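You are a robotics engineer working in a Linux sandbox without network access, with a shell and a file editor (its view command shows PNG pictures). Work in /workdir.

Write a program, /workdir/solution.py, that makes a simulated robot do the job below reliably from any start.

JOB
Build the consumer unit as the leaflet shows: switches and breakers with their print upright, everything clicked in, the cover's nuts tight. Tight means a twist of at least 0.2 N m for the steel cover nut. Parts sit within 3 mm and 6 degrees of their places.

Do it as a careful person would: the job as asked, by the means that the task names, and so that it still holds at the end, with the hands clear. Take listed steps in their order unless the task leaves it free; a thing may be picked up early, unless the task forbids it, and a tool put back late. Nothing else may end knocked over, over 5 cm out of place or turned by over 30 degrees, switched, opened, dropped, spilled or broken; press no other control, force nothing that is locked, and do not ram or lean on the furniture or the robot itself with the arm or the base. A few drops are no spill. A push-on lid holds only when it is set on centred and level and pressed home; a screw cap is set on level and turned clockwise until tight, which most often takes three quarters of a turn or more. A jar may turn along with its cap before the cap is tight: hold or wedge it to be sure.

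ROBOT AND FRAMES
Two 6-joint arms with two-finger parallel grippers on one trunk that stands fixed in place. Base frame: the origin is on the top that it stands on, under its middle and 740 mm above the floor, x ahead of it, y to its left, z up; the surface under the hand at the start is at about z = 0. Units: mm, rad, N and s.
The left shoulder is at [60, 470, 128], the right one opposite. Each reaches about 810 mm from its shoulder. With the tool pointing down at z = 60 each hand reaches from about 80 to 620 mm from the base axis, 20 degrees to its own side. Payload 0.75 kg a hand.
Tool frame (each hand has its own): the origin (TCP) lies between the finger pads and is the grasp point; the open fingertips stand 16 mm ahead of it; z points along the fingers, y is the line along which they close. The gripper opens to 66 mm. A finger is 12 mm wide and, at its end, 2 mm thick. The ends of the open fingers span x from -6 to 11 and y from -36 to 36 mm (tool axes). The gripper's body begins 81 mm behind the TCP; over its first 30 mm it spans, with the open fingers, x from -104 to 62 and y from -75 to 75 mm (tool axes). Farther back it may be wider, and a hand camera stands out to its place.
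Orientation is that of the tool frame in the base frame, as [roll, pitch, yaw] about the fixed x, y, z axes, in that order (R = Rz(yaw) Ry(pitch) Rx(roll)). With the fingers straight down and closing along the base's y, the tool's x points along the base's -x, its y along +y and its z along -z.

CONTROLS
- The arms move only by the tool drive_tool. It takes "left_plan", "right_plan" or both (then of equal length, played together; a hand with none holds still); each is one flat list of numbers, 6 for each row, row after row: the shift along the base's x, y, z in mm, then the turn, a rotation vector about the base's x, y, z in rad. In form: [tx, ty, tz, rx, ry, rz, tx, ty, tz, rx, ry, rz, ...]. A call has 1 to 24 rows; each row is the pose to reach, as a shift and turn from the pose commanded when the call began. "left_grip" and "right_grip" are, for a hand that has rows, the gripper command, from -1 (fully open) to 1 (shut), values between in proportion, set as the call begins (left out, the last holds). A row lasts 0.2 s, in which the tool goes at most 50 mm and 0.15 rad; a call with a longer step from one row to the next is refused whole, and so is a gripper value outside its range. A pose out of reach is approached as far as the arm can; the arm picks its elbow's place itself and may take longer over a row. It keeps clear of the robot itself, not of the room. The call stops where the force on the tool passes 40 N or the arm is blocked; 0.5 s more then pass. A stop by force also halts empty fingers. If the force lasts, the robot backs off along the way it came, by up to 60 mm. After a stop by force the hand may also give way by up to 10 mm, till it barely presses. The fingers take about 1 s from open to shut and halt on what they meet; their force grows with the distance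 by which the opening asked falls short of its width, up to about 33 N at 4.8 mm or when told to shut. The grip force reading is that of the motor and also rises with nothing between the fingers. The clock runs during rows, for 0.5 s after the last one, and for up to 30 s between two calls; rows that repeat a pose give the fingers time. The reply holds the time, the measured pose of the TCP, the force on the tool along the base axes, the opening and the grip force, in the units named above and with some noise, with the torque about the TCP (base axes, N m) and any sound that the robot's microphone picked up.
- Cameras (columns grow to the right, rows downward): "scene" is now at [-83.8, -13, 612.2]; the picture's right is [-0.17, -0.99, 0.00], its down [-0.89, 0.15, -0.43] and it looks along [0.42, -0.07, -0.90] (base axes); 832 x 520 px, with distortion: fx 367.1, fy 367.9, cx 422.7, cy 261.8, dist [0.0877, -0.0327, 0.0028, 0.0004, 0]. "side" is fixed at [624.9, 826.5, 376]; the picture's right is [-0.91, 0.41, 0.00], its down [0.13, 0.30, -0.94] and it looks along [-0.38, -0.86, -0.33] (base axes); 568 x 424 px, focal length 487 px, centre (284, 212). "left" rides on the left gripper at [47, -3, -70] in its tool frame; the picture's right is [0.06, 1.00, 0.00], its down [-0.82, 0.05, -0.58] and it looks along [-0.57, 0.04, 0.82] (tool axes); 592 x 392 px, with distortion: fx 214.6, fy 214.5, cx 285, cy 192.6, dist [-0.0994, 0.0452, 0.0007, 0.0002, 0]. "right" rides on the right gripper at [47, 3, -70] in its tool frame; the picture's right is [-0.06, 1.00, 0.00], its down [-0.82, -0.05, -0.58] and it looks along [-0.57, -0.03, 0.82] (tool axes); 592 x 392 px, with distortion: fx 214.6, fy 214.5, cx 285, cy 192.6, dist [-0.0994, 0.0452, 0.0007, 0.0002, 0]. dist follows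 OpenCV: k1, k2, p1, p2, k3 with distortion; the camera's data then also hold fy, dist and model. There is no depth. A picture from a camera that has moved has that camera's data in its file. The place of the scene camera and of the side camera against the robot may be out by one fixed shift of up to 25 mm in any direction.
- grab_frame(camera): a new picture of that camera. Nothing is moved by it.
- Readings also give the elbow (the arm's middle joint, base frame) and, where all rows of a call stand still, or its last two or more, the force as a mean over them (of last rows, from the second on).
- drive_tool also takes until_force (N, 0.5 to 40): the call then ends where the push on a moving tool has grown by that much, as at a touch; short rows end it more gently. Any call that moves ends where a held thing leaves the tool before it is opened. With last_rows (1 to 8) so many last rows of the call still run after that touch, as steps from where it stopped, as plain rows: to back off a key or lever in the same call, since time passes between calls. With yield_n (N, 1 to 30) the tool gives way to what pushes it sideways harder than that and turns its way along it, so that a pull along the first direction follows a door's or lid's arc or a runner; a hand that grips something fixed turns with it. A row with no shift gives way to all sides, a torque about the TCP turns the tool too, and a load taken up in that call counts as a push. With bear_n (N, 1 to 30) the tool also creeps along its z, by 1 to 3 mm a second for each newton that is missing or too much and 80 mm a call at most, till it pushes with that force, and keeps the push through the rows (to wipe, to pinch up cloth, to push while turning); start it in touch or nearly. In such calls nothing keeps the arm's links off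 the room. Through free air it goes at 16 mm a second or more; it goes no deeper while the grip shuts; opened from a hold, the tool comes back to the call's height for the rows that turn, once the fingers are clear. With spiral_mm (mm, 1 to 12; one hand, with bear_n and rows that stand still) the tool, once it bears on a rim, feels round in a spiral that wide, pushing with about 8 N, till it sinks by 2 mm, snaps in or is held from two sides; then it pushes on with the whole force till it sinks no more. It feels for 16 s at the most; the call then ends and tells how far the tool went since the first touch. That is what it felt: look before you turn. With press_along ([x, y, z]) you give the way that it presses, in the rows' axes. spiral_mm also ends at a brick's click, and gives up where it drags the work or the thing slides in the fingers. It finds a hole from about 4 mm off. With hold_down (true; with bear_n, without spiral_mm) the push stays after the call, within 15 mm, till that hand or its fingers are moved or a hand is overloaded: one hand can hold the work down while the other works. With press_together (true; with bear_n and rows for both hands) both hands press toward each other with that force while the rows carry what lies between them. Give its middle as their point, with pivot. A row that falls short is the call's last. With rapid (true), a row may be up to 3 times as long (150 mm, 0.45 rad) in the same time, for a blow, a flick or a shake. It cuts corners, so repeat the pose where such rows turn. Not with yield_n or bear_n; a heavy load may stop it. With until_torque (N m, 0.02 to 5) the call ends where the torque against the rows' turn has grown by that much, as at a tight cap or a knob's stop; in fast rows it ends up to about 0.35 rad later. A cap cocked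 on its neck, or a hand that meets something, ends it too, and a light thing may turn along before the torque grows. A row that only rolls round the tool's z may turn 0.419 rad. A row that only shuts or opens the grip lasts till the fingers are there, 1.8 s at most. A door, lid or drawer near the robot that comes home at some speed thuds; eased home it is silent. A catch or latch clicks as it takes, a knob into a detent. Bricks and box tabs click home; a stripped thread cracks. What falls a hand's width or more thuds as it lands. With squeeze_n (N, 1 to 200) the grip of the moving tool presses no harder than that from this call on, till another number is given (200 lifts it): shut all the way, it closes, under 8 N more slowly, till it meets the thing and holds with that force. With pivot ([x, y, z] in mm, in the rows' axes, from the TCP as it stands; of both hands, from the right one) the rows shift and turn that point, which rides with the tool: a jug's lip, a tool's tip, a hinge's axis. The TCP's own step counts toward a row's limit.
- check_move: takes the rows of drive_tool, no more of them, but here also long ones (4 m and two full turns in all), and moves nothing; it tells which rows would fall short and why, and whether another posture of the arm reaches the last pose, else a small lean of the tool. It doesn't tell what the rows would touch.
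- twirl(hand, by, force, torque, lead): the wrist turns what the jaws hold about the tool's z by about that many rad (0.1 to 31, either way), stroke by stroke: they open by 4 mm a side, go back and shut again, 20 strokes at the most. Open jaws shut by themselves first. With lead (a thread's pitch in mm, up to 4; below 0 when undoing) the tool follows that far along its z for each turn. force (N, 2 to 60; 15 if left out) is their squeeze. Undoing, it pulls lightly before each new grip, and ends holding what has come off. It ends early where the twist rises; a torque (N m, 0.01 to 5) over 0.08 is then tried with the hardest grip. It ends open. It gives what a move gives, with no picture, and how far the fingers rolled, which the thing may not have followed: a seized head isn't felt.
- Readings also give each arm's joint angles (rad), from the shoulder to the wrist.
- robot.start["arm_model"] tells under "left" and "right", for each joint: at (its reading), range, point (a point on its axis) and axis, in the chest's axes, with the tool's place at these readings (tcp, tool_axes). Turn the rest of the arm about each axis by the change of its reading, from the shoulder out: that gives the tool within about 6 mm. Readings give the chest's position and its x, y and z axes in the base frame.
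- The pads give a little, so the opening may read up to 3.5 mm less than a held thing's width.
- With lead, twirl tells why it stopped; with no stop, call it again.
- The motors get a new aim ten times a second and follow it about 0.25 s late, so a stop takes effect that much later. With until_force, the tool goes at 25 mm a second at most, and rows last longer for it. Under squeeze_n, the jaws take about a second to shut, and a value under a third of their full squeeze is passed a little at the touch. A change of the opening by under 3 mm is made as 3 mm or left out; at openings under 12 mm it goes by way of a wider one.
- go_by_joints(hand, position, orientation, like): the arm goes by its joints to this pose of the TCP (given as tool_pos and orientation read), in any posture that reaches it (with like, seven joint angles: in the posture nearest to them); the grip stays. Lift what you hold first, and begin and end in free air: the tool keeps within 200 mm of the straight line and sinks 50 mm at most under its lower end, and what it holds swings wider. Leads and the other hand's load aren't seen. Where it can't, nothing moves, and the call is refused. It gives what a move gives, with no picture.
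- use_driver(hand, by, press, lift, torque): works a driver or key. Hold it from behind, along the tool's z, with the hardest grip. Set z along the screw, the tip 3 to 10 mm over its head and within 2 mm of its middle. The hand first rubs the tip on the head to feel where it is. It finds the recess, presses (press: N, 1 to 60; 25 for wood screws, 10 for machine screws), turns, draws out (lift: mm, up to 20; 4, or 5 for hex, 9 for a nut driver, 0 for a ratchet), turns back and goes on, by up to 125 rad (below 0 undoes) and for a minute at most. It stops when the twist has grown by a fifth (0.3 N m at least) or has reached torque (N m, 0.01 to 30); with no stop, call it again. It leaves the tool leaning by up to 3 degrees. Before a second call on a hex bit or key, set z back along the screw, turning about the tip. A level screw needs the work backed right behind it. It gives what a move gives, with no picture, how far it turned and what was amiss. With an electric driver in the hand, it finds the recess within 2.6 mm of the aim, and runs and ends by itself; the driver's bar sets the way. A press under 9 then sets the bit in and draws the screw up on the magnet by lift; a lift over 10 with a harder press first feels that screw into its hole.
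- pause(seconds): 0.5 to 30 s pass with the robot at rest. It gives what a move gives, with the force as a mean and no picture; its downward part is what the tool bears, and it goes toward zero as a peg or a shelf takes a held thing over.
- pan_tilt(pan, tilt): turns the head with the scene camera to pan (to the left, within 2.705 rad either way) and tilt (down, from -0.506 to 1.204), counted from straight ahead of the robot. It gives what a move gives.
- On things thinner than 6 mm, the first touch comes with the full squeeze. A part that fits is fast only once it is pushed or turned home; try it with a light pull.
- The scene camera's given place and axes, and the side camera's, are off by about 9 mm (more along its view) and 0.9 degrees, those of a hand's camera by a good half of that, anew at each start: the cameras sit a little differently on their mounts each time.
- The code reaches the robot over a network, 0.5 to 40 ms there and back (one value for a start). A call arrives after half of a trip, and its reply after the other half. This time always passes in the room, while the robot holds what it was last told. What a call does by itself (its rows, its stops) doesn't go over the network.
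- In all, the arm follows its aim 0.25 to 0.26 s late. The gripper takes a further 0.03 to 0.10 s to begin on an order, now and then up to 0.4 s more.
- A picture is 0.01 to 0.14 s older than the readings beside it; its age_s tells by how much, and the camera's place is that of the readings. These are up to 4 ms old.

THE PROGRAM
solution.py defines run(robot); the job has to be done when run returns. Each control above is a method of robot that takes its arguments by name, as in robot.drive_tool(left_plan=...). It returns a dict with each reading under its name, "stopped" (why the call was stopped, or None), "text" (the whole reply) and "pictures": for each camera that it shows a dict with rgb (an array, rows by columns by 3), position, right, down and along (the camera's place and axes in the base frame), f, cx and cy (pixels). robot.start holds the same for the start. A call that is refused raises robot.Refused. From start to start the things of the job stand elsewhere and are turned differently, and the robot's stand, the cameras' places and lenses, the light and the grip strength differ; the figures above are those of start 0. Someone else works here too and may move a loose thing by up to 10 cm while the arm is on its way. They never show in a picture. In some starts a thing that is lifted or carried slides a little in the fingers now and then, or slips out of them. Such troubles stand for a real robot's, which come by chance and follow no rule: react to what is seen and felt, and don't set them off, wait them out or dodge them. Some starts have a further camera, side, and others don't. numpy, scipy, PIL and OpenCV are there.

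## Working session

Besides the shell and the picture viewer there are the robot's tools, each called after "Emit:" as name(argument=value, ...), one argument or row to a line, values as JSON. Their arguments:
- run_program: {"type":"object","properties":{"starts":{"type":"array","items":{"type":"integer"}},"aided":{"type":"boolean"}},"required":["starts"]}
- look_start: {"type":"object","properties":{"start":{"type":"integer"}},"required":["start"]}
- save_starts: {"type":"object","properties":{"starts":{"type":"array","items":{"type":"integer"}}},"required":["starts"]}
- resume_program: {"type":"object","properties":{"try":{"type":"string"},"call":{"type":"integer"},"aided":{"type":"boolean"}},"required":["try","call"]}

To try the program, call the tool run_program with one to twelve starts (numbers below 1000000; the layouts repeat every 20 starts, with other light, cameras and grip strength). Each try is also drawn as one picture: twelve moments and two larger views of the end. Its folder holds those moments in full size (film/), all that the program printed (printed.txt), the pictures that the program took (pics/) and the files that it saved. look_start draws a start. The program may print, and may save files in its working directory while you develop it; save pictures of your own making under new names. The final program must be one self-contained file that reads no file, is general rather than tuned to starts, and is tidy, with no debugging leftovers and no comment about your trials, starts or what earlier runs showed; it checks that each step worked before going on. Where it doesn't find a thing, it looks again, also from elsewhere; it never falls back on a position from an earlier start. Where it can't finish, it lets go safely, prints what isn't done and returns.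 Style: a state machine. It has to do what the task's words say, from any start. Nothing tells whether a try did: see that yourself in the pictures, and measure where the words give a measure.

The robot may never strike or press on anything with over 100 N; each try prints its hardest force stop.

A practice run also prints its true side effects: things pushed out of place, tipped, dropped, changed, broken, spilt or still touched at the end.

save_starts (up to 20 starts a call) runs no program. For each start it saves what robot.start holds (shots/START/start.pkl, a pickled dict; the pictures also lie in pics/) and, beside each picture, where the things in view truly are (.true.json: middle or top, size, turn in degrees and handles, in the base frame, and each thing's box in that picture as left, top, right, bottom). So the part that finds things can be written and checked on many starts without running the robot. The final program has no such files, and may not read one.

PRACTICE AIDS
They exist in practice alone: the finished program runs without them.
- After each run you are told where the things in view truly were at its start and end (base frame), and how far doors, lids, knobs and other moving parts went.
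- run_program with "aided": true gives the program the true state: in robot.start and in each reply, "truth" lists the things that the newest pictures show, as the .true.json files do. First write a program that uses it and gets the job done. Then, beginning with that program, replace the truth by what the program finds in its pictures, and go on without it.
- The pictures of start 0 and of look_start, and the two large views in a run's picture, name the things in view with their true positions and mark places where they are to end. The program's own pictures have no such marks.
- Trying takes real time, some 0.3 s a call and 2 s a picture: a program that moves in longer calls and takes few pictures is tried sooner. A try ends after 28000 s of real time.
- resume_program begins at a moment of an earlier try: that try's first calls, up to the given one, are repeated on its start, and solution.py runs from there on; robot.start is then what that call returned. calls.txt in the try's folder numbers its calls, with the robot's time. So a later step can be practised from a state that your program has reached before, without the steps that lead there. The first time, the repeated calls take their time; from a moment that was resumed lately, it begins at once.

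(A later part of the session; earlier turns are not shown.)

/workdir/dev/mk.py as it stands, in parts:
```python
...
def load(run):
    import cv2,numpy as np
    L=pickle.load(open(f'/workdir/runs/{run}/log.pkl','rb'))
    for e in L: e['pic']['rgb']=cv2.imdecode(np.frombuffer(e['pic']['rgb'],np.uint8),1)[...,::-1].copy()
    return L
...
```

```bash
cd /workdir; cat dev/pm.py dev/pf.py dev/mk.py dev/mont.py
```

```text
"""parametric models for measuring"""
def base_solids(p):
    F=p['floor']; S=[box((-140,140),(-80,80),(0,F),'white')]
    t=p['rimt']; H=p['rimh']; L=p['L']; W=p['W']
    S=[box((-L,L),(-W,W),(0,F),'white')]
    for s in (-1,1):
        S+=[box((-L,L),(s*W,s*(W-t)),(0,H),'white'),box((s*L,s*(L-t)),(-W,W),(0,H),'white')]
        S+=[(np.array([(s*x,y,z) for x,z in((p['stop0'],p['railh']),(p['stop1'],p['railh']),(p['stop1'],p['stoph']),(p['stop0']+p['stopc'],p['stoph']),(p['stop0'],p['stoph']-p['stopd'])) for y in(-p['stopw'],p['stopw'])]),'grey')]
        S+=[lathe(s*p['postx'],0,[(p['postr'],F),(p['postr'],p['posth'])],'white'),lathe(s*p['postx'],0,[(p['studr'],p['posth']),(p['studr'],p['studc']),(p['studr2'],p['studh'])],'steel',12)]
        S+=ring(s*p['holex'],p['holey'],[(p['holer'],F),(p['ringr'],F),(p['ringr'],p['ringh']),(p['holer'],p['ringh'])],'white')
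        S+=[lathe(s*p['holex'],p['holey'],[(p['holer']+.2,F),(p['holer']+.2,F+.3)],'black',16)]
    S+=[box((-p['raill'],p['raill']),(-p['railw'],p['railw']),(p['rail0'],p['railh']),'rail'),box((-p['raill'],p['raill']),(-p['plw'],p['plw']),(F,p['rail0']),'white')]
    for x,y,l,m in ((p['busx'],p['busy'],62,'orange'),(p['bluex'],p['bary'],40,'blue'),(p['greenx'],p['bary'],40,'green')):
        S+=[box((x-l-p['stripl'],x+l+p['stripl']),(y-p['stripw'],y+p['stripw']),(F,F+.3),m)]
        g=p['gap']; w=p['wall']; h=p['wallh']; c=p['wallc']; ge=p['gape']
        for s in (-1,1):
            S+=[(np.array([(x+s*(l+ge+a),y+b,z) for a,z in((0,F),(w,F),(w,h),(c,h),(0,h-p['walld'])) for b in (-6-g-w,6+g+w)]),'white')]
            for k in (-1,1):
                S+=[slab((x+s*(l+ge),x+s*(l-p['walll'])),[(y+k*(6+g+a),z) for a,z in((0,F),(w,F),(w,h),(c,h),(0,h-p['walld']))],'white')]
    return S
BASE=dict(L=140,W=80,floor=4,rimt=3,rimh=14,stop0=99.5,stop1=105.5,stopw=15,stoph=38,stopc=3,stopd=3,postx=122,postr=7.5,posth=59,studr=3.5,studr2=2.5,studc=82,studh=85,holex=110,holey=-54,holer=10,ringr=14,ringh=11,
 railw=17.5,railh=25,rail0=18,raill=106,plw=16.5,busx=18,busy=-44,bluex=-55,greenx=55,bary=54,stripw=5,stripl=0,gap=.5,gape=.5,wall=3,wallh=11,wallc=1.5,walld=2,walll=10)
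BASE.update(floor=4.3,rimt=3.2,rimh=15.3,stop0=99.6,stop1=107,stopw=15,stoph=40,stopc=3,stopd=3.2,postx=122.3,postr=7.1,posth=63.5,studr=2.95,studr2=1.8,studc=83.3,holex=108,holey=-52,holer=10.4,ringr=14.3,ringh=10.4,railw=16.75,railh=23.9,rail0=23.5,raill=107.4,plw=16.75,busx=15.7,busy=-41.9,bluex=-54.9,greenx=54.9,bary=55.9,stripw=4.9,gap=.6,gape=.5,wall=4,wallh=11.6,wallc=1.8,walld=2.4,walll=10.2)
def module_solids(p,colour='yellow',n=1):
    w=p['w']+9*(n-1); body='grey' if colour is None else 'white'; nw=w-p['nose_in']
    S=[box((-w,w),(-p['L'],p['L']),(p['foot'],p['sh']),body),box((-nw,nw),(-p['nl'],p['nl']),(p['sh'],p['top']),body)]
    for s in (-1,1):
        S+=[(np.array([(k*x,s*y,z) for k in(-1,1) for x,y,z in((w,p['f0'],p['foot']),(w,p['f1'],p['foot']),(w,p['f0'],p['fc']),(w,p['f1'],p['fc']),(w-p['fx'],p['f0']+p['fy'],0),(w-p['fx'],p['f1']-p['fo'],0))]),body)]
        if colour:
            for x in ((0,) if n==1 else (-9,9)):
                S+=[lathe(x,s*p['sy'],[(p['sr'],p['sh']),(p['sr'],p['sh']+.3)],'steel',10),box((x-p['hw'],x+p['hw']),(s*p['L'],s*(p['L']+.2)),(p['h0'],p['h1']),'black')]
    if colour:
        lw=p['lw']+9*(n-1)*p['lk']
        S+=[box((-nw+p['pin'],nw-p['pin']),(p['p0'],p['p1']),(p['top'],p['top']+.2),colour),box((-lw,lw),(p['l0'],p['l1']),(p['top'],p['lh']),colour)]
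    return S
MODULE=dict(w=8.7,nose_in=0,L=41,foot=6,sh=44,nl=22.5,top=66,f0=17.8,f1=41,fc=3,fx=1,fy=2,fo=0,sy=32,sr=3.8,hw=3.5,h0=23,h1=31,lw=5,lk=1,pin=.5,p0=-22,p1=7,l0=-12,l1=-4,lh=74)
def bar_solids(p,colour='green'):
    S=[box((-p['L'],p['L']),(-p['w'],p['w']),(0,p['h']),colour),box((-p['bl'],p['bl']),(-p['bw'],p['bw']),(p['h'],p['bh']),'brass')]
    return S+[lathe(p['sp']*(i-3.5),0,[(p['sr'],p['bh']),(p['sr'],p['top'])],'steel',8) for i in range(8)]
BAR=dict(L=40,w=6,h=14,bl=37,bw=4.5,bh=23,sp=9.3,sr=2.7,top=25)
def bus_solids(p):
    return [box((-p['L'],p['L']),(-p['w'],p['w']),(0,p['h']),'orange')]+[box((p['sp']*(i-3)-p['tl'],p['sp']*(i-3)+p['tl']),(-p['tw'],p['tw']),(p['h'],p['top']),'copper') for i in range(7)]
BUS=dict(L=62,w=6,h=13,sp=18,tl=2.5,tw=3.5,top=14)
def grommet_solids(p):
    return [lathe(0,0,[(p['r0'],0),(p['r1'],p['c']),(p['r1'],p['b0'])],'black'),lathe(0,0,[(p['R'],p['b0']),(p['R'],p['b1'])],'black',24),lathe(0,0,[(p['r2'],p['b1']),(p['r3'],p['top'])],'black')]
GROMMET=dict(r0=8.5,r1=10,c=1.5,b0=5,R=14,b1=17,r2=10,r3=7,top=21)
def nut_solids(p):
    return [lathe(0,0,[(p['R'],0),(p['R'],p['h'])],'steel',24),lathe(0,0,[(p['r'],p['h']),(p['r'],p['h']+.1)],'black',10)]
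NUT=dict(R=14,h=12,r=3.3)
def cover_solids(p):
    L,W,H=p['L'],p['W'],p['H']; a,b,t=p['wl'],p['ww'],p['t']; S=[]
    for s in (-1,1):
        S+=[box((-L,L),(s*b,s*W),(H-t,H),'white'),box((s*a,s*L),(-b,b),(H-t,H),'white'),box((-L,L),(s*(W-3),s*W),(0,H-t),'white'),box((s*(L-3),s*L),(3-W,W-3),(0,H-t),'white')]
        S+=[(np.array([(k*x,s*p['hy']+j*y,z) for k in(-1,1) for j in(-1,1) for x,y,z in((p['hl'],p['hw']-p['he'],H),(p['hl']-p['he'],p['hw'],H),(p['hl'],p['hw']-p['he'],p['hz']),(p['hl']-p['he'],p['hw'],p['hz']),(p['hl']-p['hc'],p['hw']-p['hc'],p['top']))]),'grey')]
        S+=[lathe(s*p['hx'],0,[(p['hr'],H),(p['hr'],H+.1)],'mat',12)]
    return S
COVER=dict(L=140,W=80,H=51,wl=100,ww=23.5,t=3,hy=52,hl=30,hw=6.5,he=2,hz=65,hc=3,top=68,hx=122,hr=5)
LINES=[((x,-16,BASE['railh']),(x,16,BASE['railh'])) for x in range(-81,82,18)]
"""parametric joint edge fit (exec'd in the src namespace)"""
from mont import montage
def tool_of(e,h): return pose(Rotation.from_euler('xyz',e['read'][h+'_orientation']).as_matrix(),e['read'][h+'_tool_pos'])
def indexed(solids,pitch):
    S=Shape(solids,pitch); rows=[]; o=0
    for c,_ in solids:
        for (a,b),_,_ in facets(c)[1]:
            ia=o+int(np.argmin(norm(c-a,axis=1))); ib=o+int(np.argmin(norm(c-b,axis=1))); n=max(1,round(norm(b-a)/pitch))
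            rows+=[(ia,ib,(i+.5)/n) for i in range(n)]
        o+=len(c)
    rows=np.array(rows); A,B,t=rows[:,0].astype(int),rows[:,1].astype(int),rows[:,2:]
    k=S.distance(S.corners[A]*(1-t)+S.corners[B]*t)>-0.05
    if k.sum()!=len(S.edge):
        from scipy.spatial import cKDTree
        k=cKDTree(S.corners[A]*(1-t)+S.corners[B]*t).query(S.edge)[1]
    S.A,S.B,S.t=A[k],B[k],t[k]; return S
class Res: pass
def pfit(models,p,free,obs,G,Gcov,reaches,psig=2.0,pitch=1.2,most=700,G0=None,quiet=False,only=None,inner=1.0):
    """models: name->solids(p); obs: (picture, group, [(model name, offset pose)], others); G: group->pose in camera"""
    p=dict(p); p0=dict(p); keys=list(G); G0=G0 or dict(G); n=len(free); N=n+6*len(keys)
    for reach in reaches:
        S={m:indexed(f(p),pitch) for m,f in models.items()}; D={}
        for m,f in models.items():
            D[m]=np.stack([(np.vstack([c for c,_ in f({**p,k:p[k]+.01})])-S[m].corners)/.01 for k in free],-1) if n else np.zeros((len(S[m].corners),3,0))
        items=[]
        for pic,g,placed,others in obs:
            for i,(m,off) in enumerate(placed):
                oth=[(S[a],G[g]@b) for j,(a,b) in enumerate(placed) if j!=i]+list(others)
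                o=Outline(pic,S[m],G[g]@off,oth,2.0,most)
                if len(o)<5: continue
                o.weight=np.where(o.weight<1,o.weight*inner,1.)*(only(o.points) if only else 1)+1e-9
                s=S[m]; w=o.which; dP=D[m][s.A[w]]*(1-s.t[w])[...,None]+D[m][s.B[w]]*s.t[w][...,None]
                items.append((pic,g,o,apply(off,o.points),np.einsum('ij,njk->nik',off[:3,:3],dP),*o.candidates(pic,reach)))
        dp=np.zeros(n)
        for width in np.geomspace(reach*.6,max(.7,reach/5),5):
            H=np.zeros((N,N)); b=np.zeros(N); out=[]
            for pic,g,o,P0,dP,places,scores in items:
                T=G[g]; P=P0+dP@dp; arm=P@T[:3,:3].T; X=arm+T[:3,3]; flat=X[:,:2]/X[:,2:]
                bs=np.column_stack([o.normal,-(o.normal*flat).sum(1)])*(pic.f/X[:,2:])
                off=((flat*pic.f+pic.centre-o.pixels)*o.normal).sum(1); miss=places-off[:,None]
                bel=scores*np.exp(-.5*(miss/width)**2); w=bel/(bel.sum(1,keepdims=True)+.08)*o.weight[:,None]
                J=np.hstack([np.einsum('ni,nik->nk',bs@T[:3,:3],dP),bs,np.cross(arm,bs)]); k=n+6*keys.index(g); ix=np.r_[0:n,k:k+6]
                H[np.ix_(ix,ix)]+=J.T@(J*w.sum(1)[:,None]); b[ix]+=J.T@(w*miss).sum(1)
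                f=Res(); f.outline=Res(); f.pose=T; f.pic=pic; f.hits=np.minimum(1,(scores*np.exp(-.5*miss**2)).max(1)/.35); f.outline=type('O',(),dict(points=P,weight=o.weight,__len__=lambda s:len(s.points)))(); f.g=g
                f.rms=((w*miss**2).sum(),w.sum()); out.append(f)
            H[:n,:n]+=np.eye(n)/psig**2; b[:n]+=np.array([p0[k]-p[k] for k in free]).reshape(-1)/psig**2-dp/psig**2
            for i,g in enumerate(keys):
                k=slice(n+6*i,n+6*i+6); I=np.linalg.inv(Gcov[g] if isinstance(Gcov,dict) else Gcov); H[k,k]+=I; b[k]+=I@difference(G0[g],G[g])
            x=np.linalg.solve(H,b); dp+=x[:n]
            for i,g in enumerate(keys): G[g]=nudged(G[g],x[n+6*i:n+6*i+6])
        for k,d in zip(free,dp): p[k]+=d
        if not quiet: print('reach',reach,'match %.2f'%(sum(f.hits@f.outline.weight for f in out)/sum(f.outline.weight.sum() for f in out)),'rms %.2f'%math.sqrt(sum(f.rms[0] for f in out)/sum(f.rms[1] for f in out)))
    sd=np.sqrt(np.diag(np.linalg.inv(H)))[:n]
    if not quiet: print(', '.join(f'{k}={p[k]:.2f}({s:.2f})' for k,s in zip(free,sd)))
    return p,G,out
def show(out,pics,sc=1.5,cols=2,crop=None,gamma=None):
    ims=[]
    for pic in pics:
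        if gamma:
            import copy; q=copy.copy(pic); q.rgb=(np.clip(pic.rgb,0,255)/255)**gamma*255
        else: q=pic
        ims.append(mk.overlay(q,[f for f in out if f.pic is pic],sc,crop))
    montage(ims,cols=cols,labels=[getattr(p,'tag','') for p in pics])
def cov(mm,deg): return np.diag([mm**2]*3+[radians(deg)**2]*3)
_mounts={}
def mount_of(run,h,L):
    if (run,h) not in _mounts:
        fits=[]
        for e in [e for e in L if e['cam']==h and e['read'][h+'_grasp_force']<5][:5]:
            pic=Picture(e['pic']); fits.append(find_fingers(pic,e['read'][h+'_gripper_width'],inverse(pic.given)@tool_of(e,h)))
        fits.sort(key=lambda f:-f.match); _mounts[run,h]=fits[0].pose
        print(run,h,[(round(f.match,2),inverse(f.pose)[:3,3].round(1).tolist()) for f in fits[:3]])
    return _mounts[run,h]
def hand_pic(run,L,i,gains=(1,1,1)):
    e=L[i]; h=e['cam']; pic=Picture(e['pic'],gains); pic.tag=f'{run[:3]}_{run[9:]} {i}'; pic.e=e
    if h in('left','right'):
        M=mount_of(run,h,L); pic.blank_out([(fingers(e['read'][h+'_gripper_width']),M)],3); pic.cam=tool_of(e,h)@inverse(M); pic.mount=M
    else: pic.cam=pic.given
    return pic
"""loads the src parts as one namespace"""
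import glob,sys,pickle,os,re
sys.path.insert(0,'/workdir/dev')
def source(upto='z'):
    return ''.join(open(f).read() for f in sorted(glob.glob('/workdir/src/*.py')) if os.path.basename(f)[0]<=upto)
def load_src(ns,upto='z'):
    for f in sorted(glob.glob('/workdir/src/*.py')):
        if os.path.basename(f)[0]<=upto: exec(compile(open(f).read(),f,'exec'),ns)
def load(run):
    import cv2,numpy as np
    L=pickle.load(open(f'/workdir/runs/{run}/log.pkl','rb'))
    for e in L: e['pic']['rgb']=cv2.imdecode(np.frombuffer(e['pic']['rgb'],np.uint8),1)[...,::-1].copy()
    return L
def overlay(pic,fits,sc=2,crop=None,pad=25):
    import cv2,numpy as np
    im=cv2.resize(np.clip(pic.rgb,0,255).astype(np.uint8),None,fx=sc,fy=sc,interpolation=cv2.INTER_CUBIC); allp=[]
    for f in fits:
        o=f.outline
        if not len(o): continue
        px=pic.project(o.points@f.pose[:3,:3].T+f.pose[:3,3]); allp.append(px)
        hits=getattr(f,'hits',np.zeros(len(px)))
        if len(hits)!=len(px): hits=np.zeros(len(px))
        for p,hh,w in zip(px,hits,o.weight):
            c=((0,255,0) if w>.5 else (0,220,255)) if hh>.5 else (255,0,255)
            cv2.circle(im,tuple(np.round(((p+.5)*sc-.5)*8).astype(int)),7,c,-1,cv2.LINE_AA,3)
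    if crop=='auto' and allp:
        a=np.vstack(allp); lo=np.maximum(a.min(0)-pad,0); hi=a.max(0)+pad; crop=(*lo,*hi)
    if crop is not None and crop!='auto': im=im[int(crop[1]*sc):int(crop[3]*sc),int(crop[0]*sc):int(crop[2]*sc)]
    return im
import sys; sys.path.insert(0,'/workdir/dev')
import numpy as np,cv2,pickle
def montage(ims,out='/workdir/tmp/a.png',cols=2,labels=None):
    h=max(i.shape[0] for i in ims); w=max(i.shape[1] for i in ims); rows=-(-len(ims)//cols)
    M=np.zeros((rows*h,cols*w,3),np.uint8)
    for k,i in enumerate(ims):
        i=np.ascontiguousarray(i).copy()
        if labels: cv2.putText(i,str(labels[k]),(4,16),0,0.55,(255,255,0),2)
        M[k//cols*h:k//cols*h+i.shape[0],k%cols*w:k%cols*w+i.shape[1]]=i
    cv2.imwrite(out,M[...,::-1])
if __name__=='__main__':
    from k0 import load
    L=load(sys.argv[1]); idx=eval(sys.argv[2]); sc=float(sys.argv[3]) if len(sys.argv)>3 else 1; cols=int(sys.argv[4]) if len(sys.argv)>4 else 2
    crop=eval(sys.argv[5]) if len(sys.argv)>5 else (0,0,2000,2000)
    montage([cv2.resize(L[i]['pic']['rgb'][crop[1]:crop[3],crop[0]:crop[2]],None,fx=sc,fy=sc,interpolation=cv2.INTER_CUBIC if sc>=1 else cv2.INTER_AREA) for i in idx],cols=cols,labels=[f"{i} {L[i]['tag']}" for i in idx])
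```

```bash
cd /workdir; cat dev/k0.py dev/k1.py; cat tmp/fb.py tmp/fm.py tmp/fs.py
```

```text
"""first exploration helpers"""
import numpy as np, pickle, cv2, math
from scipy.spatial.transform import Rotation as Rot
SIDE={'left':1,'right':-1}
def Rx(a): c,s=math.cos(a),math.sin(a); return np.array([[1,0,0],[0,c,-s],[0,s,c]])
def Ry(a): c,s=math.cos(a),math.sin(a); return np.array([[c,0,s],[0,1,0],[-s,0,c]])
def Rz(a): c,s=math.cos(a),math.sin(a); return np.array([[c,-s,0],[s,c,0],[0,0,1]])
def pose(R=None,p=(0,0,0)):
    T=np.eye(4)
    if R is not None: T[:3,:3]=R
    T[:3,3]=p; return T
def inv(T): return pose(T[:3,:3].T,-T[:3,:3].T@T[:3,3])
def rotvec(R): return Rot.from_matrix(R).as_rotvec()
def rotm(v): return Rot.from_rotvec(v).as_matrix()
TOOL0=np.array([[0,0,1],[0,1,0],[-1,0,0.]])
def fk(hand,q):
    s=SIDE[hand]; q=np.asarray(q,float)
    if len(q)==7: q=np.delete(q,2)
    R=Rz(-s*q[0])@Ry(q[1]); p=np.array([60,s*470,128.])+R@[60,0,300]
    R=R@Ry(q[2]-math.pi/2); p=p+R@[300,0,0]
    R=R@Rx(-s*q[3])@Ry(q[4])@Rx(-s*q[5]); p=p+R@[199.7,0,0]
    return pose(R@TOOL0,p)
def ik(hand,T):
    s=SIDE[hand]; w=T[:3,3]-199.7*T[:3,2]-[60,s*470,128.]
    az=math.atan2(w[1],w[0]); r=math.hypot(w[0],w[1]); d=math.hypot(r,w[2]); a=math.hypot(60,300); b=300
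    if d>a+b-1: return None
    al=math.acos((a*a+d*d-b*b)/(2*a*d)); be=math.acos((a*a+b*b-d*d)/(2*a*b))
    el=math.atan2(w[2],r)+al
    q1=math.atan2(300,60)-el; pit=-el+math.pi-be; q2=pit-q1+math.pi/2
    M=(Rz(az)@Ry(pit)).T@T[:3,:3]@TOOL0.T
    q4=math.acos(np.clip(M[0,0],-1,1)); q3=math.atan2(M[1,0],-M[2,0]); q5=math.atan2(M[0,1],M[0,2])
    return np.array([-s*az,q1,q2,-s*q3,q4,-s*q5])
def tool_R(yaw=0,lean=0,side=0):
    "yaw: heading that camera looks toward; lean>0: fingers point toward heading"
    return Rz(yaw)@Ry(-lean)@Rx(side)@np.diag([-1,1,-1.])
class Rig:
    def __init__(s,robot):
        s.r=robot; s.last=robot.start; s.cmd={h:s.meas(h) for h in SIDE}; s.log=[]; s.truth=robot.start.get('truth')
    def meas(s,h): return pose(Rot.from_euler('xyz',s.last[h+'_orientation']).as_matrix(),s.last[h+'_tool_pos'])
    def show(s,h,tag=''):
        M=s.meas(h); C=s.cmd[h]
        print(tag,'t',s.last['t'],h,'pos',M[:3,3].round(1),'err',(M[:3,3]-C[:3,3]).round(1),np.degrees(rotvec(M[:3,:3]@C[:3,:3].T)).round(1),'F',s.last[h+'_force'],'w',s.last[h+'_gripper_width'],s.last[h+'_grasp_force'],'stop',s.last['stopped'],[l for l in s.last['text'].split('\n') if 'sound' in l or 'hear' in l])
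    def move(s,h,T,grip=None,speed=40,turn=0.14,hold=0,**kw):
        while True:
            C=s.cmd[h]; d=T[:3,3]-C[:3,3]; v=rotvec(T[:3,:3]@C[:3,:3].T)
            n=max(1,math.ceil(np.linalg.norm(d)/speed),math.ceil(np.linalg.norm(v)/turn)); m=min(n,24-hold)
            rows=[np.r_[d,v]*(i+1)/n for i in range(m)]
            if m==n: rows+=[rows[-1]]*hold
            a={h+'_plan':[float(x) for r in rows for x in r]}
            if grip is not None: a[h+'_grip']=float(grip)
            s.last=s.r.drive_tool(**a,**kw)
            s.cmd[h]=pose(rotm(rows[-1][3:])@C[:3,:3],C[:3,3]+rows[-1][:3])
            if s.last['stopped']: s.cmd[h]=s.meas(h); return s.last
            if m==n: return s.last
    def jump(s,h,T):
        q=ik(h,T)
        s.last=s.r.go_by_joints(hand=h,position=[float(x) for x in T[:3,3]],orientation=[float(x) for x in Rot.from_matrix(T[:3,:3]).as_euler('xyz')],like=[float(x) for x in np.insert(q,2,0)])
        s.cmd[h]=T.copy()
    def snap(s,cam,tag=''):
        r=s.r.grab_frame(camera=cam); p=dict(r['pictures'][cam])
        e=dict(p); e['rgb']=cv2.imencode('.png',p['rgb'][...,::-1])[1].tobytes()
        s.log.append(dict(cam=cam,tag=tag,pic=e,read={k:v for k,v in s.last.items() if k not in('pictures','text','arm_model')},cmd={h:s.cmd[h].copy() for h in SIDE},truth=r.get('truth'),text=r['text']))
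        return p
    def save(s): pickle.dump(s.log,open('log.pkl','wb'))
    def thing(s,name):
        return [t for t in s.truth if name in t['name']]
def load(run):
    L=pickle.load(open(f'/workdir/runs/{run}/log.pkl','rb'))
    for e in L: e['pic']['rgb']=cv2.imdecode(np.frombuffer(e['pic']['rgb'],np.uint8),1)[...,::-1].copy()
    return L

r=math.radians
class Rig2(Rig):
    def __init__(s,robot):
        super().__init__(robot); s.known={}
    def upd(s):
        if s.last.get('truth'): s.truth=s.last['truth']
    def near(s,name,p):
        c=[t for t in (s.last.get('truth') or s.truth) if name in t['name']]
        if not c: return None
        return min(c,key=lambda t:np.linalg.norm(np.array(t['centre'])[:2]-np.array(p)[:2]))
    def rep(s,h,tag,name=None):
        M=s.meas(h); C=s.cmd[h]; t=s.near(name,M[:3,3]) if name else None; b=s.near('base',M[:3,3])
        snd=[l for l in s.last['text'].split('\n') if 'sound' in l or 'hear' in l or 'click' in l]
        print(tag,'t%.0f'%s.last['t'],'pos',M[:3,3].round(1),'err',(M[:3,3]-C[:3,3]).round(1),'F',s.last[h+'_force'],'w',s.last[h+'_gripper_width'],s.last[h+'_grasp_force'],s.last['stopped'] or '',snd or '',
              (t['centre'],t['yaw'],t['tilt']) if t else '',(b['centre'][:2],b['yaw']) if b else '')
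    def settle(s,h,T,n=2,grip=None):
        s.move(h,T,grip=grip)
        for i in range(n):
            M=s.meas(h); C=s.cmd[h]; d=T[:3,3]-M[:3,3]; v=rotvec(T[:3,:3]@M[:3,:3].T)
            s.move(h,pose(rotm(v)@C[:3,:3],C[:3,3]+d))
    def by(s,h,d,**kw):
        T=s.cmd[h].copy(); T[:3,3]+=d; return s.move(h,T,**kw)
    def grip(s,h,g,**kw):
        return s.move(h,s.cmd[h],grip=g,hold=3,**kw)
    def servo(s,h,name,want,yaw=None,n=4,period=360):
        for i in range(n):
            t=s.near(name,s.meas(h)[:3,3]); d=np.array(want)-t['centre']; C=s.cmd[h]
            a=0 if yaw is None else r((yaw-t['yaw']+period/2)%period-period/2)
            if np.abs(d).max()<0.9 and abs(a)<r(1.1): break
            s.move(h,pose(Rz(a)@C[:3,:3],C[:3,3]+d)); s.rep(h,' servo',name)
def basepose(g):
    b=g.near('base',(0,0)); return pose(Rz(r(b['yaw'])),[*b['centre'][:2],9]),b['yaw']
def at(B,p): return B[:3,:3]@np.array(p,float)+B[:3,3]
import sys,pickle; sys.path.insert(0,'/workdir/dev')
import mk; mk.load_src(globals())
for f in ('pf','pm'): exec(open(f'/workdir/dev/{f}.py').read())
run='003_start4'; L=mk.load(run); B=pose(rot_z(radians(-91)),(363,52,9))
pics=[hand_pic(run,L,i) for i in range(19)]
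corr=np.r_[-3.2,-6.2,-1,np.radians([-.6,-2.9,-.3])]
G={i:p.mount@inverse(nudged(tool_of(p.e,'left'),corr))@B for i,p in enumerate(pics)}; G0=dict(G)
obs=[(p,i,[('b',np.eye(4))],[]) for i,p in enumerate(pics)]
M={'b':base_solids}; p={**BASE,**dict(rimh=15,stoph=40.5,stopd=4,postx=122.5,postr=7.1,posth=63,studr=3,studr2=2,studc=83,holex=108.4,holey=-52,holer=10.5,ringr=14.2,ringh=10,railw=17,railh=24,rail0=23.6,plw=17.5,busx=15.5,busy=-42,bluex=-55,greenx=54,bary=55.7,wallh=11)}
p,G,out=pfit(M,p,[],obs,G,cov(2,1),(6,4),G0=G0)
free=[k for k in BASE if k not in('L','W','studh','rail0')]
p,G,out=pfit(M,p,free,obs,G,cov(3,1.5),(4,3,3,2),G0=G0,psig=.5)
pickle.dump((p,G),open('/workdir/tmp/fb.pkl','wb'))
for i in G:
    T=B@inverse(G[i])@pics[i].mount; d=difference(T,tool_of(L[i],'left')); print(i,d[:3].round(1),np.degrees(d[3:]).round(1),end=' | ')
show(out,[pics[i] for i in (4,7,8,11)],1.4,2)
import sys,pickle,time; sys.path.insert(0,'/workdir/dev')
import mk; mk.load_src(globals())
for f in ('pf','pm'): exec(open(f'/workdir/dev/{f}.py').read())
run='003_start4'; L=mk.load(run); B=pose(rot_z(radians(-91)),(363,52,9)); S=Shape(base_solids(BASE),lines=LINES)
for i in range(19):
    pic=hand_pic(run,L,i); t=time.time(); g=inverse(pic.cam)@B
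    P=inverse(g)[:3,3]; arm=g[:3,3]-pic.mount[:3,3]; A=np.eye(6); A[:3,3:]=-skew(arm)
    f=Fit(pic,S,g,A@cov(5,2)@A.T); t=time.time()-t
    d=difference(B@inverse(f.pose)@pic.mount,tool_of(L[i],'left')); print(i,'%.2f %.2fs'%(f.match,t),d[:3].round(1),np.degrees(d[3:]).round(1))
import sys,pickle,time; sys.path.insert(0,'/workdir/dev')
import mk; mk.load_src(globals())
for f in ('pf','pm'): exec(open(f'/workdir/dev/{f}.py').read())
S=Shape(base_solids(BASE),lines=LINES); ims=[]
for run in ('005_start0','005_start2','005_start11','005_start13','007_start7','007_start8'):
    L=mk.load(run); pic=hand_pic(run,L,0); b=[t for t in (L[0]['truth']) if 'base' in t['name']][0]
    B=pose(rot_z(radians(b['yaw'])),(*b['centre'][:2],9)); g=inverse(pic.cam)@B
    f=Fit(pic,S,g,cov((18),1)); cam=B@inverse(f.pose); print(run,'%.2f'%f.match,(g[:3,3]-f.pose[:3,3]).round(1),np.degrees(difference(cam,pic.given)[3:]).round(1))
    y,x=np.meshgrid(np.arange(650,-650,-1.6),np.arange(900,50,-1.6)); P=np.stack([x,y,np.full_like(x,9)],-1)
    im=np.clip(pic.colours(pic.project(apply(inverse(cam),P))),0,255).astype(np.uint8)
    for k in range(100,900,100): im[int((900-k)/1.6),::4]=(255,0,0)
    for k in range(-600,650,100): im[::4,int((650-k)/1.6)]=(255,0,0) if k else (0,255,0)
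    ims.append(im)
montage(ims)
```

```bash
cd /workdir; python3 dev/mont.py 004_start4 "[0,1,2,3,4,5,6,7]" 1.6 3 "(130,40,470,330)"; sed -n 1,24p tmp/truth.txt | cut -c1-200; python3 -c "
import sys; sys.path.insert(0,'dev'); import mk
L=mk.load('004_start4')
for t in L[0]['truth']: print(t)
" | cut -c1-260
```

```text
--- start 0
   black trip switch [531.0, 280.0, 27.0] [35.0, 82.0, 74.0] 68.0 90 [9.0, 44.0] 
   blue breaker [310.0, 354.0, 46.0] [17.0, 82.0, 74.0] -89.0 0 [9.0, 83.0] 
   blue breaker [313.0, 204.0, 46.0] [17.0, 82.0, 74.0] -89.0 0 [9.0, 83.0] 
   blue neutral bar [175.0, 149.0, 15.0] [80.0, 12.0, 25.0] -49.0 90 [9.0, 21.0] 
   cable grommet [436.0, 289.0, 20.0] [28.0, 28.0, 21.0] 113.0 0 [9.0, 30.0] 
   cable grommet [493.0, 415.0, 14.0] [28.0, 28.0, 21.0] -176.0 90 [-3.0, 30.0] 
   consumer unit base [367.0, -35.0, 52.0] [280.0, 160.0, 85.0] -89.0 0 [9.0, 94.0] 
   green breaker [311.0, 304.0, 46.0] [17.0, 82.0, 74.0] -89.0 0 [9.0, 83.0] 
   green breaker [438.0, 211.0, 46.0] [17.0, 82.0, 74.0] -89.0 0 [9.0, 83.0] 
   green earth bar [174.0, 14.0, 15.0] [80.0, 12.0, 25.0] 79.0 90 [9.0, 21.0] 
   grey blanking module [420.0, -227.0, 18.0] [17.0, 82.0, 66.0] -128.0 90 [9.0, 26.0] 
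   orange busbar [154.0, -149.0, 13.0] [124.0, 12.0, 14.0] -99.0 20 [0.0, 25.0] 
   red main switch [435.0, 341.0, 46.0] [35.0, 82.0, 74.0] -89.0 0 [9.0, 83.0] 
   white front cover [353.0, -360.0, 43.0] [280.0, 160.0, 68.0] 1.0 0 [9.0, 77.0] 
   yellow breaker [312.0, 254.0, 46.0] [17.0, 82.0, 74.0] -89.0 0 [9.0, 83.0] 
   yellow breaker [314.0, 154.0, 46.0] [17.0, 82.0, 74.0] -89.0 0 [9.0, 83.0] 
--- start 1
   black trip switch [288.0, 385.0, 25.0] [35.0, 82.0, 74.0] 89.0 89 [0.0, 50.0] 
   blue breaker [362.0, 181.0, 46.0] [17.0, 82.0, 74.0] -91.0 0 [9.0, 83.0] 
   blue breaker [365.0, 331.0, 46.0] [17.0, 82.0, 74.0] -91.0 0 [9.0, 83.0] 
   blue neutral bar [196.0, 66.0, 13.0] [80.0, 12.0, 25.0] 156.0 86 [0.0, 27.0] 
   cable grommet [242.0, 238.0, 20.0] [28.0, 28.0, 21.0] -144.0 0 [9.0, 30.0] 
   cable grommet [578.0, 180.0, 20.0] [28.0, 28.0, 21.0] -42.0 0 [9.0, 30.0] Traceback (most recent call last):
  File "<string>", line 4, in <module>
    for t in L[0]['truth']: print(t)
             ~~~~^^^^^^^^^
TypeError: 'NoneType' object is not iterable
```

View /workdir/tmp/a.png

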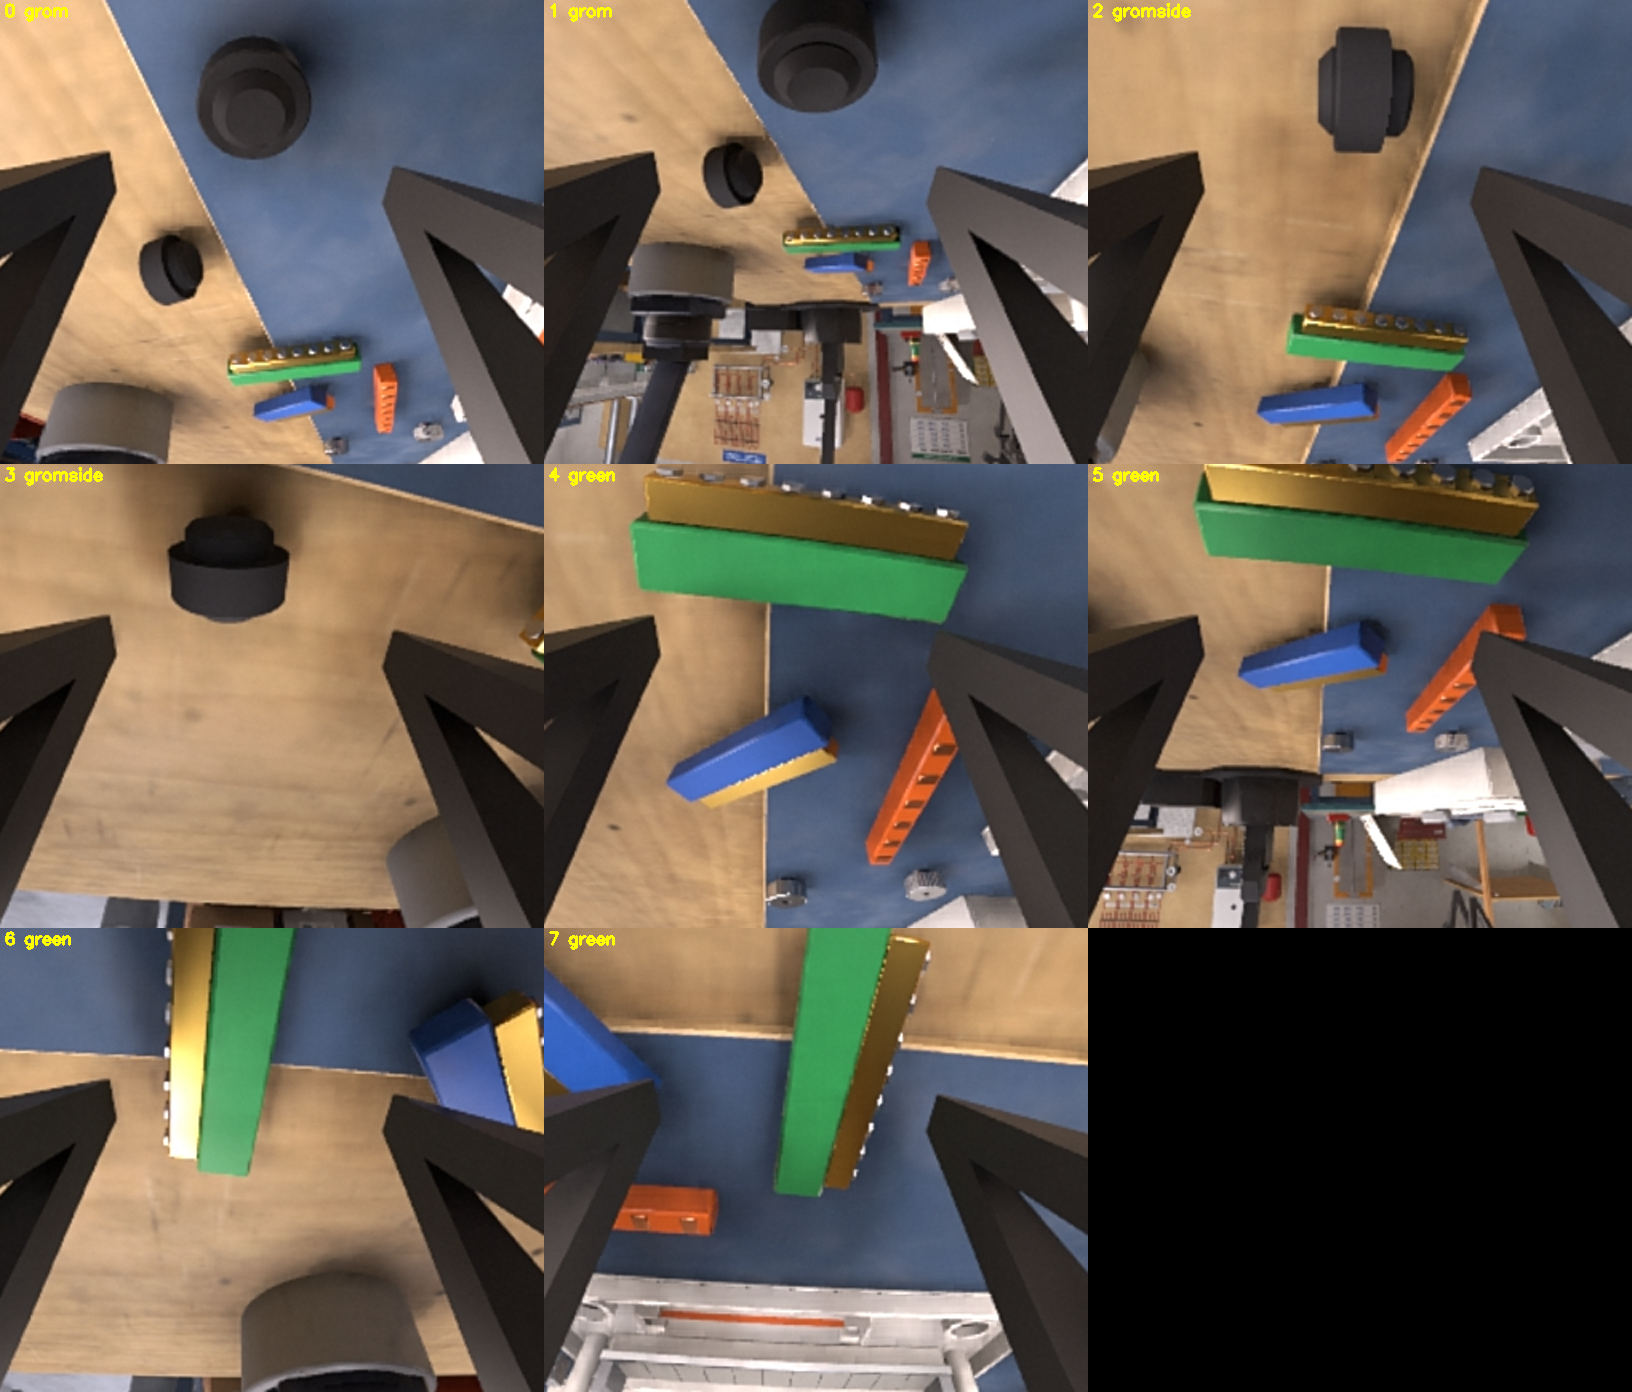

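View /workdir/start0/pics/000_scene.png

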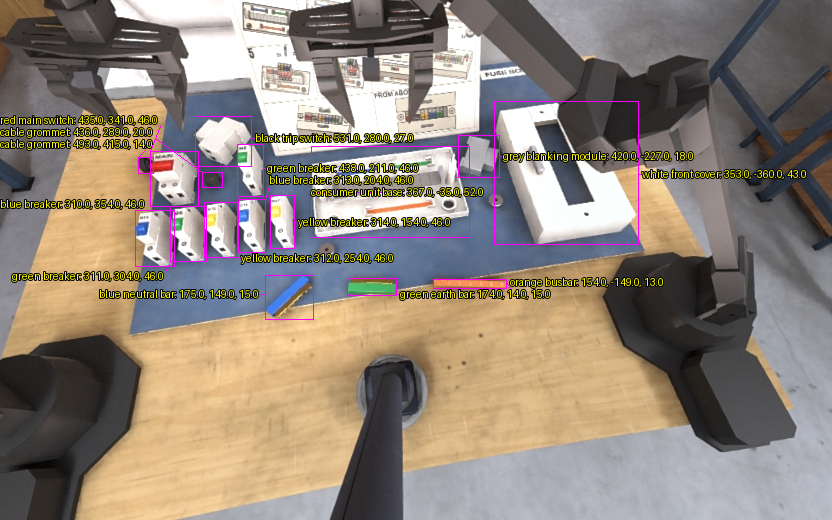

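```bash
cd /workdir; python3 dev/mont.py 004_start4 "[8,9,10,11,12,13,14,15,19]" 1.3 3 "(90,0,500,330)"; grep -A17 "start 4$" tmp/truth.txt | cut -c1-200
```

```text
--- start 4
   black trip switch [422.0, 482.0, 27.0] [35.0, 82.0, 74.0] 87.0 90 [9.0, 44.0] 
   blue breaker [316.0, 292.0, 46.0] [17.0, 82.0, 74.0] -91.0 0 [9.0, 83.0] 
   blue breaker [318.0, 442.0, 46.0] [17.0, 82.0, 74.0] -91.0 0 [9.0, 83.0] 
   blue neutral bar [151.0, -21.0, 14.0] [80.0, 12.0, 25.0] 44.0 82 [0.0, 27.0] 
   cable grommet [137.0, 165.0, 14.0] [28.0, 28.0, 21.0] -83.0 90 [-6.0, 33.0] 
   cable grommet [190.0, 225.0, 20.0] [28.0, 28.0, 21.0] 33.0 0 [9.0, 30.0] 
   consumer unit base [363.0, 52.0, 52.0] [280.0, 160.0, 85.0] -91.0 0 [9.0, 94.0] 
   green breaker [318.0, 392.0, 46.0] [17.0, 82.0, 74.0] -91.0 0 [9.0, 83.0] 
   green breaker [441.0, 296.0, 46.0] [17.0, 82.0, 74.0] -91.0 0 [9.0, 83.0] 
   green earth bar [168.0, 63.0, 15.0] [80.0, 12.0, 25.0] 175.0 90 [9.0, 21.0] 
   grey blanking module [393.0, -150.0, 18.0] [17.0, 82.0, 66.0] -110.0 90 [9.0, 26.0] 
   orange busbar [222.0, -36.0, 16.0] [124.0, 12.0, 14.0] -91.0 0 [9.0, 23.0] 
   red main switch [505.0, 491.0, 25.0] [35.0, 82.0, 74.0] 89.0 86 [0.0, 51.0] 
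   white front cover [360.0, -348.0, 43.0] [280.0, 160.0, 68.0] -104.0 0 [9.0, 77.0] 
   yellow breaker [316.0, 242.0, 46.0] [17.0, 82.0, 74.0] -91.0 0 [9.0, 83.0] 
   yellow breaker [317.0, 342.0, 46.0] [17.0, 82.0, 74.0] -91.0 0 [9.0, 83.0] 
--- start 5
```

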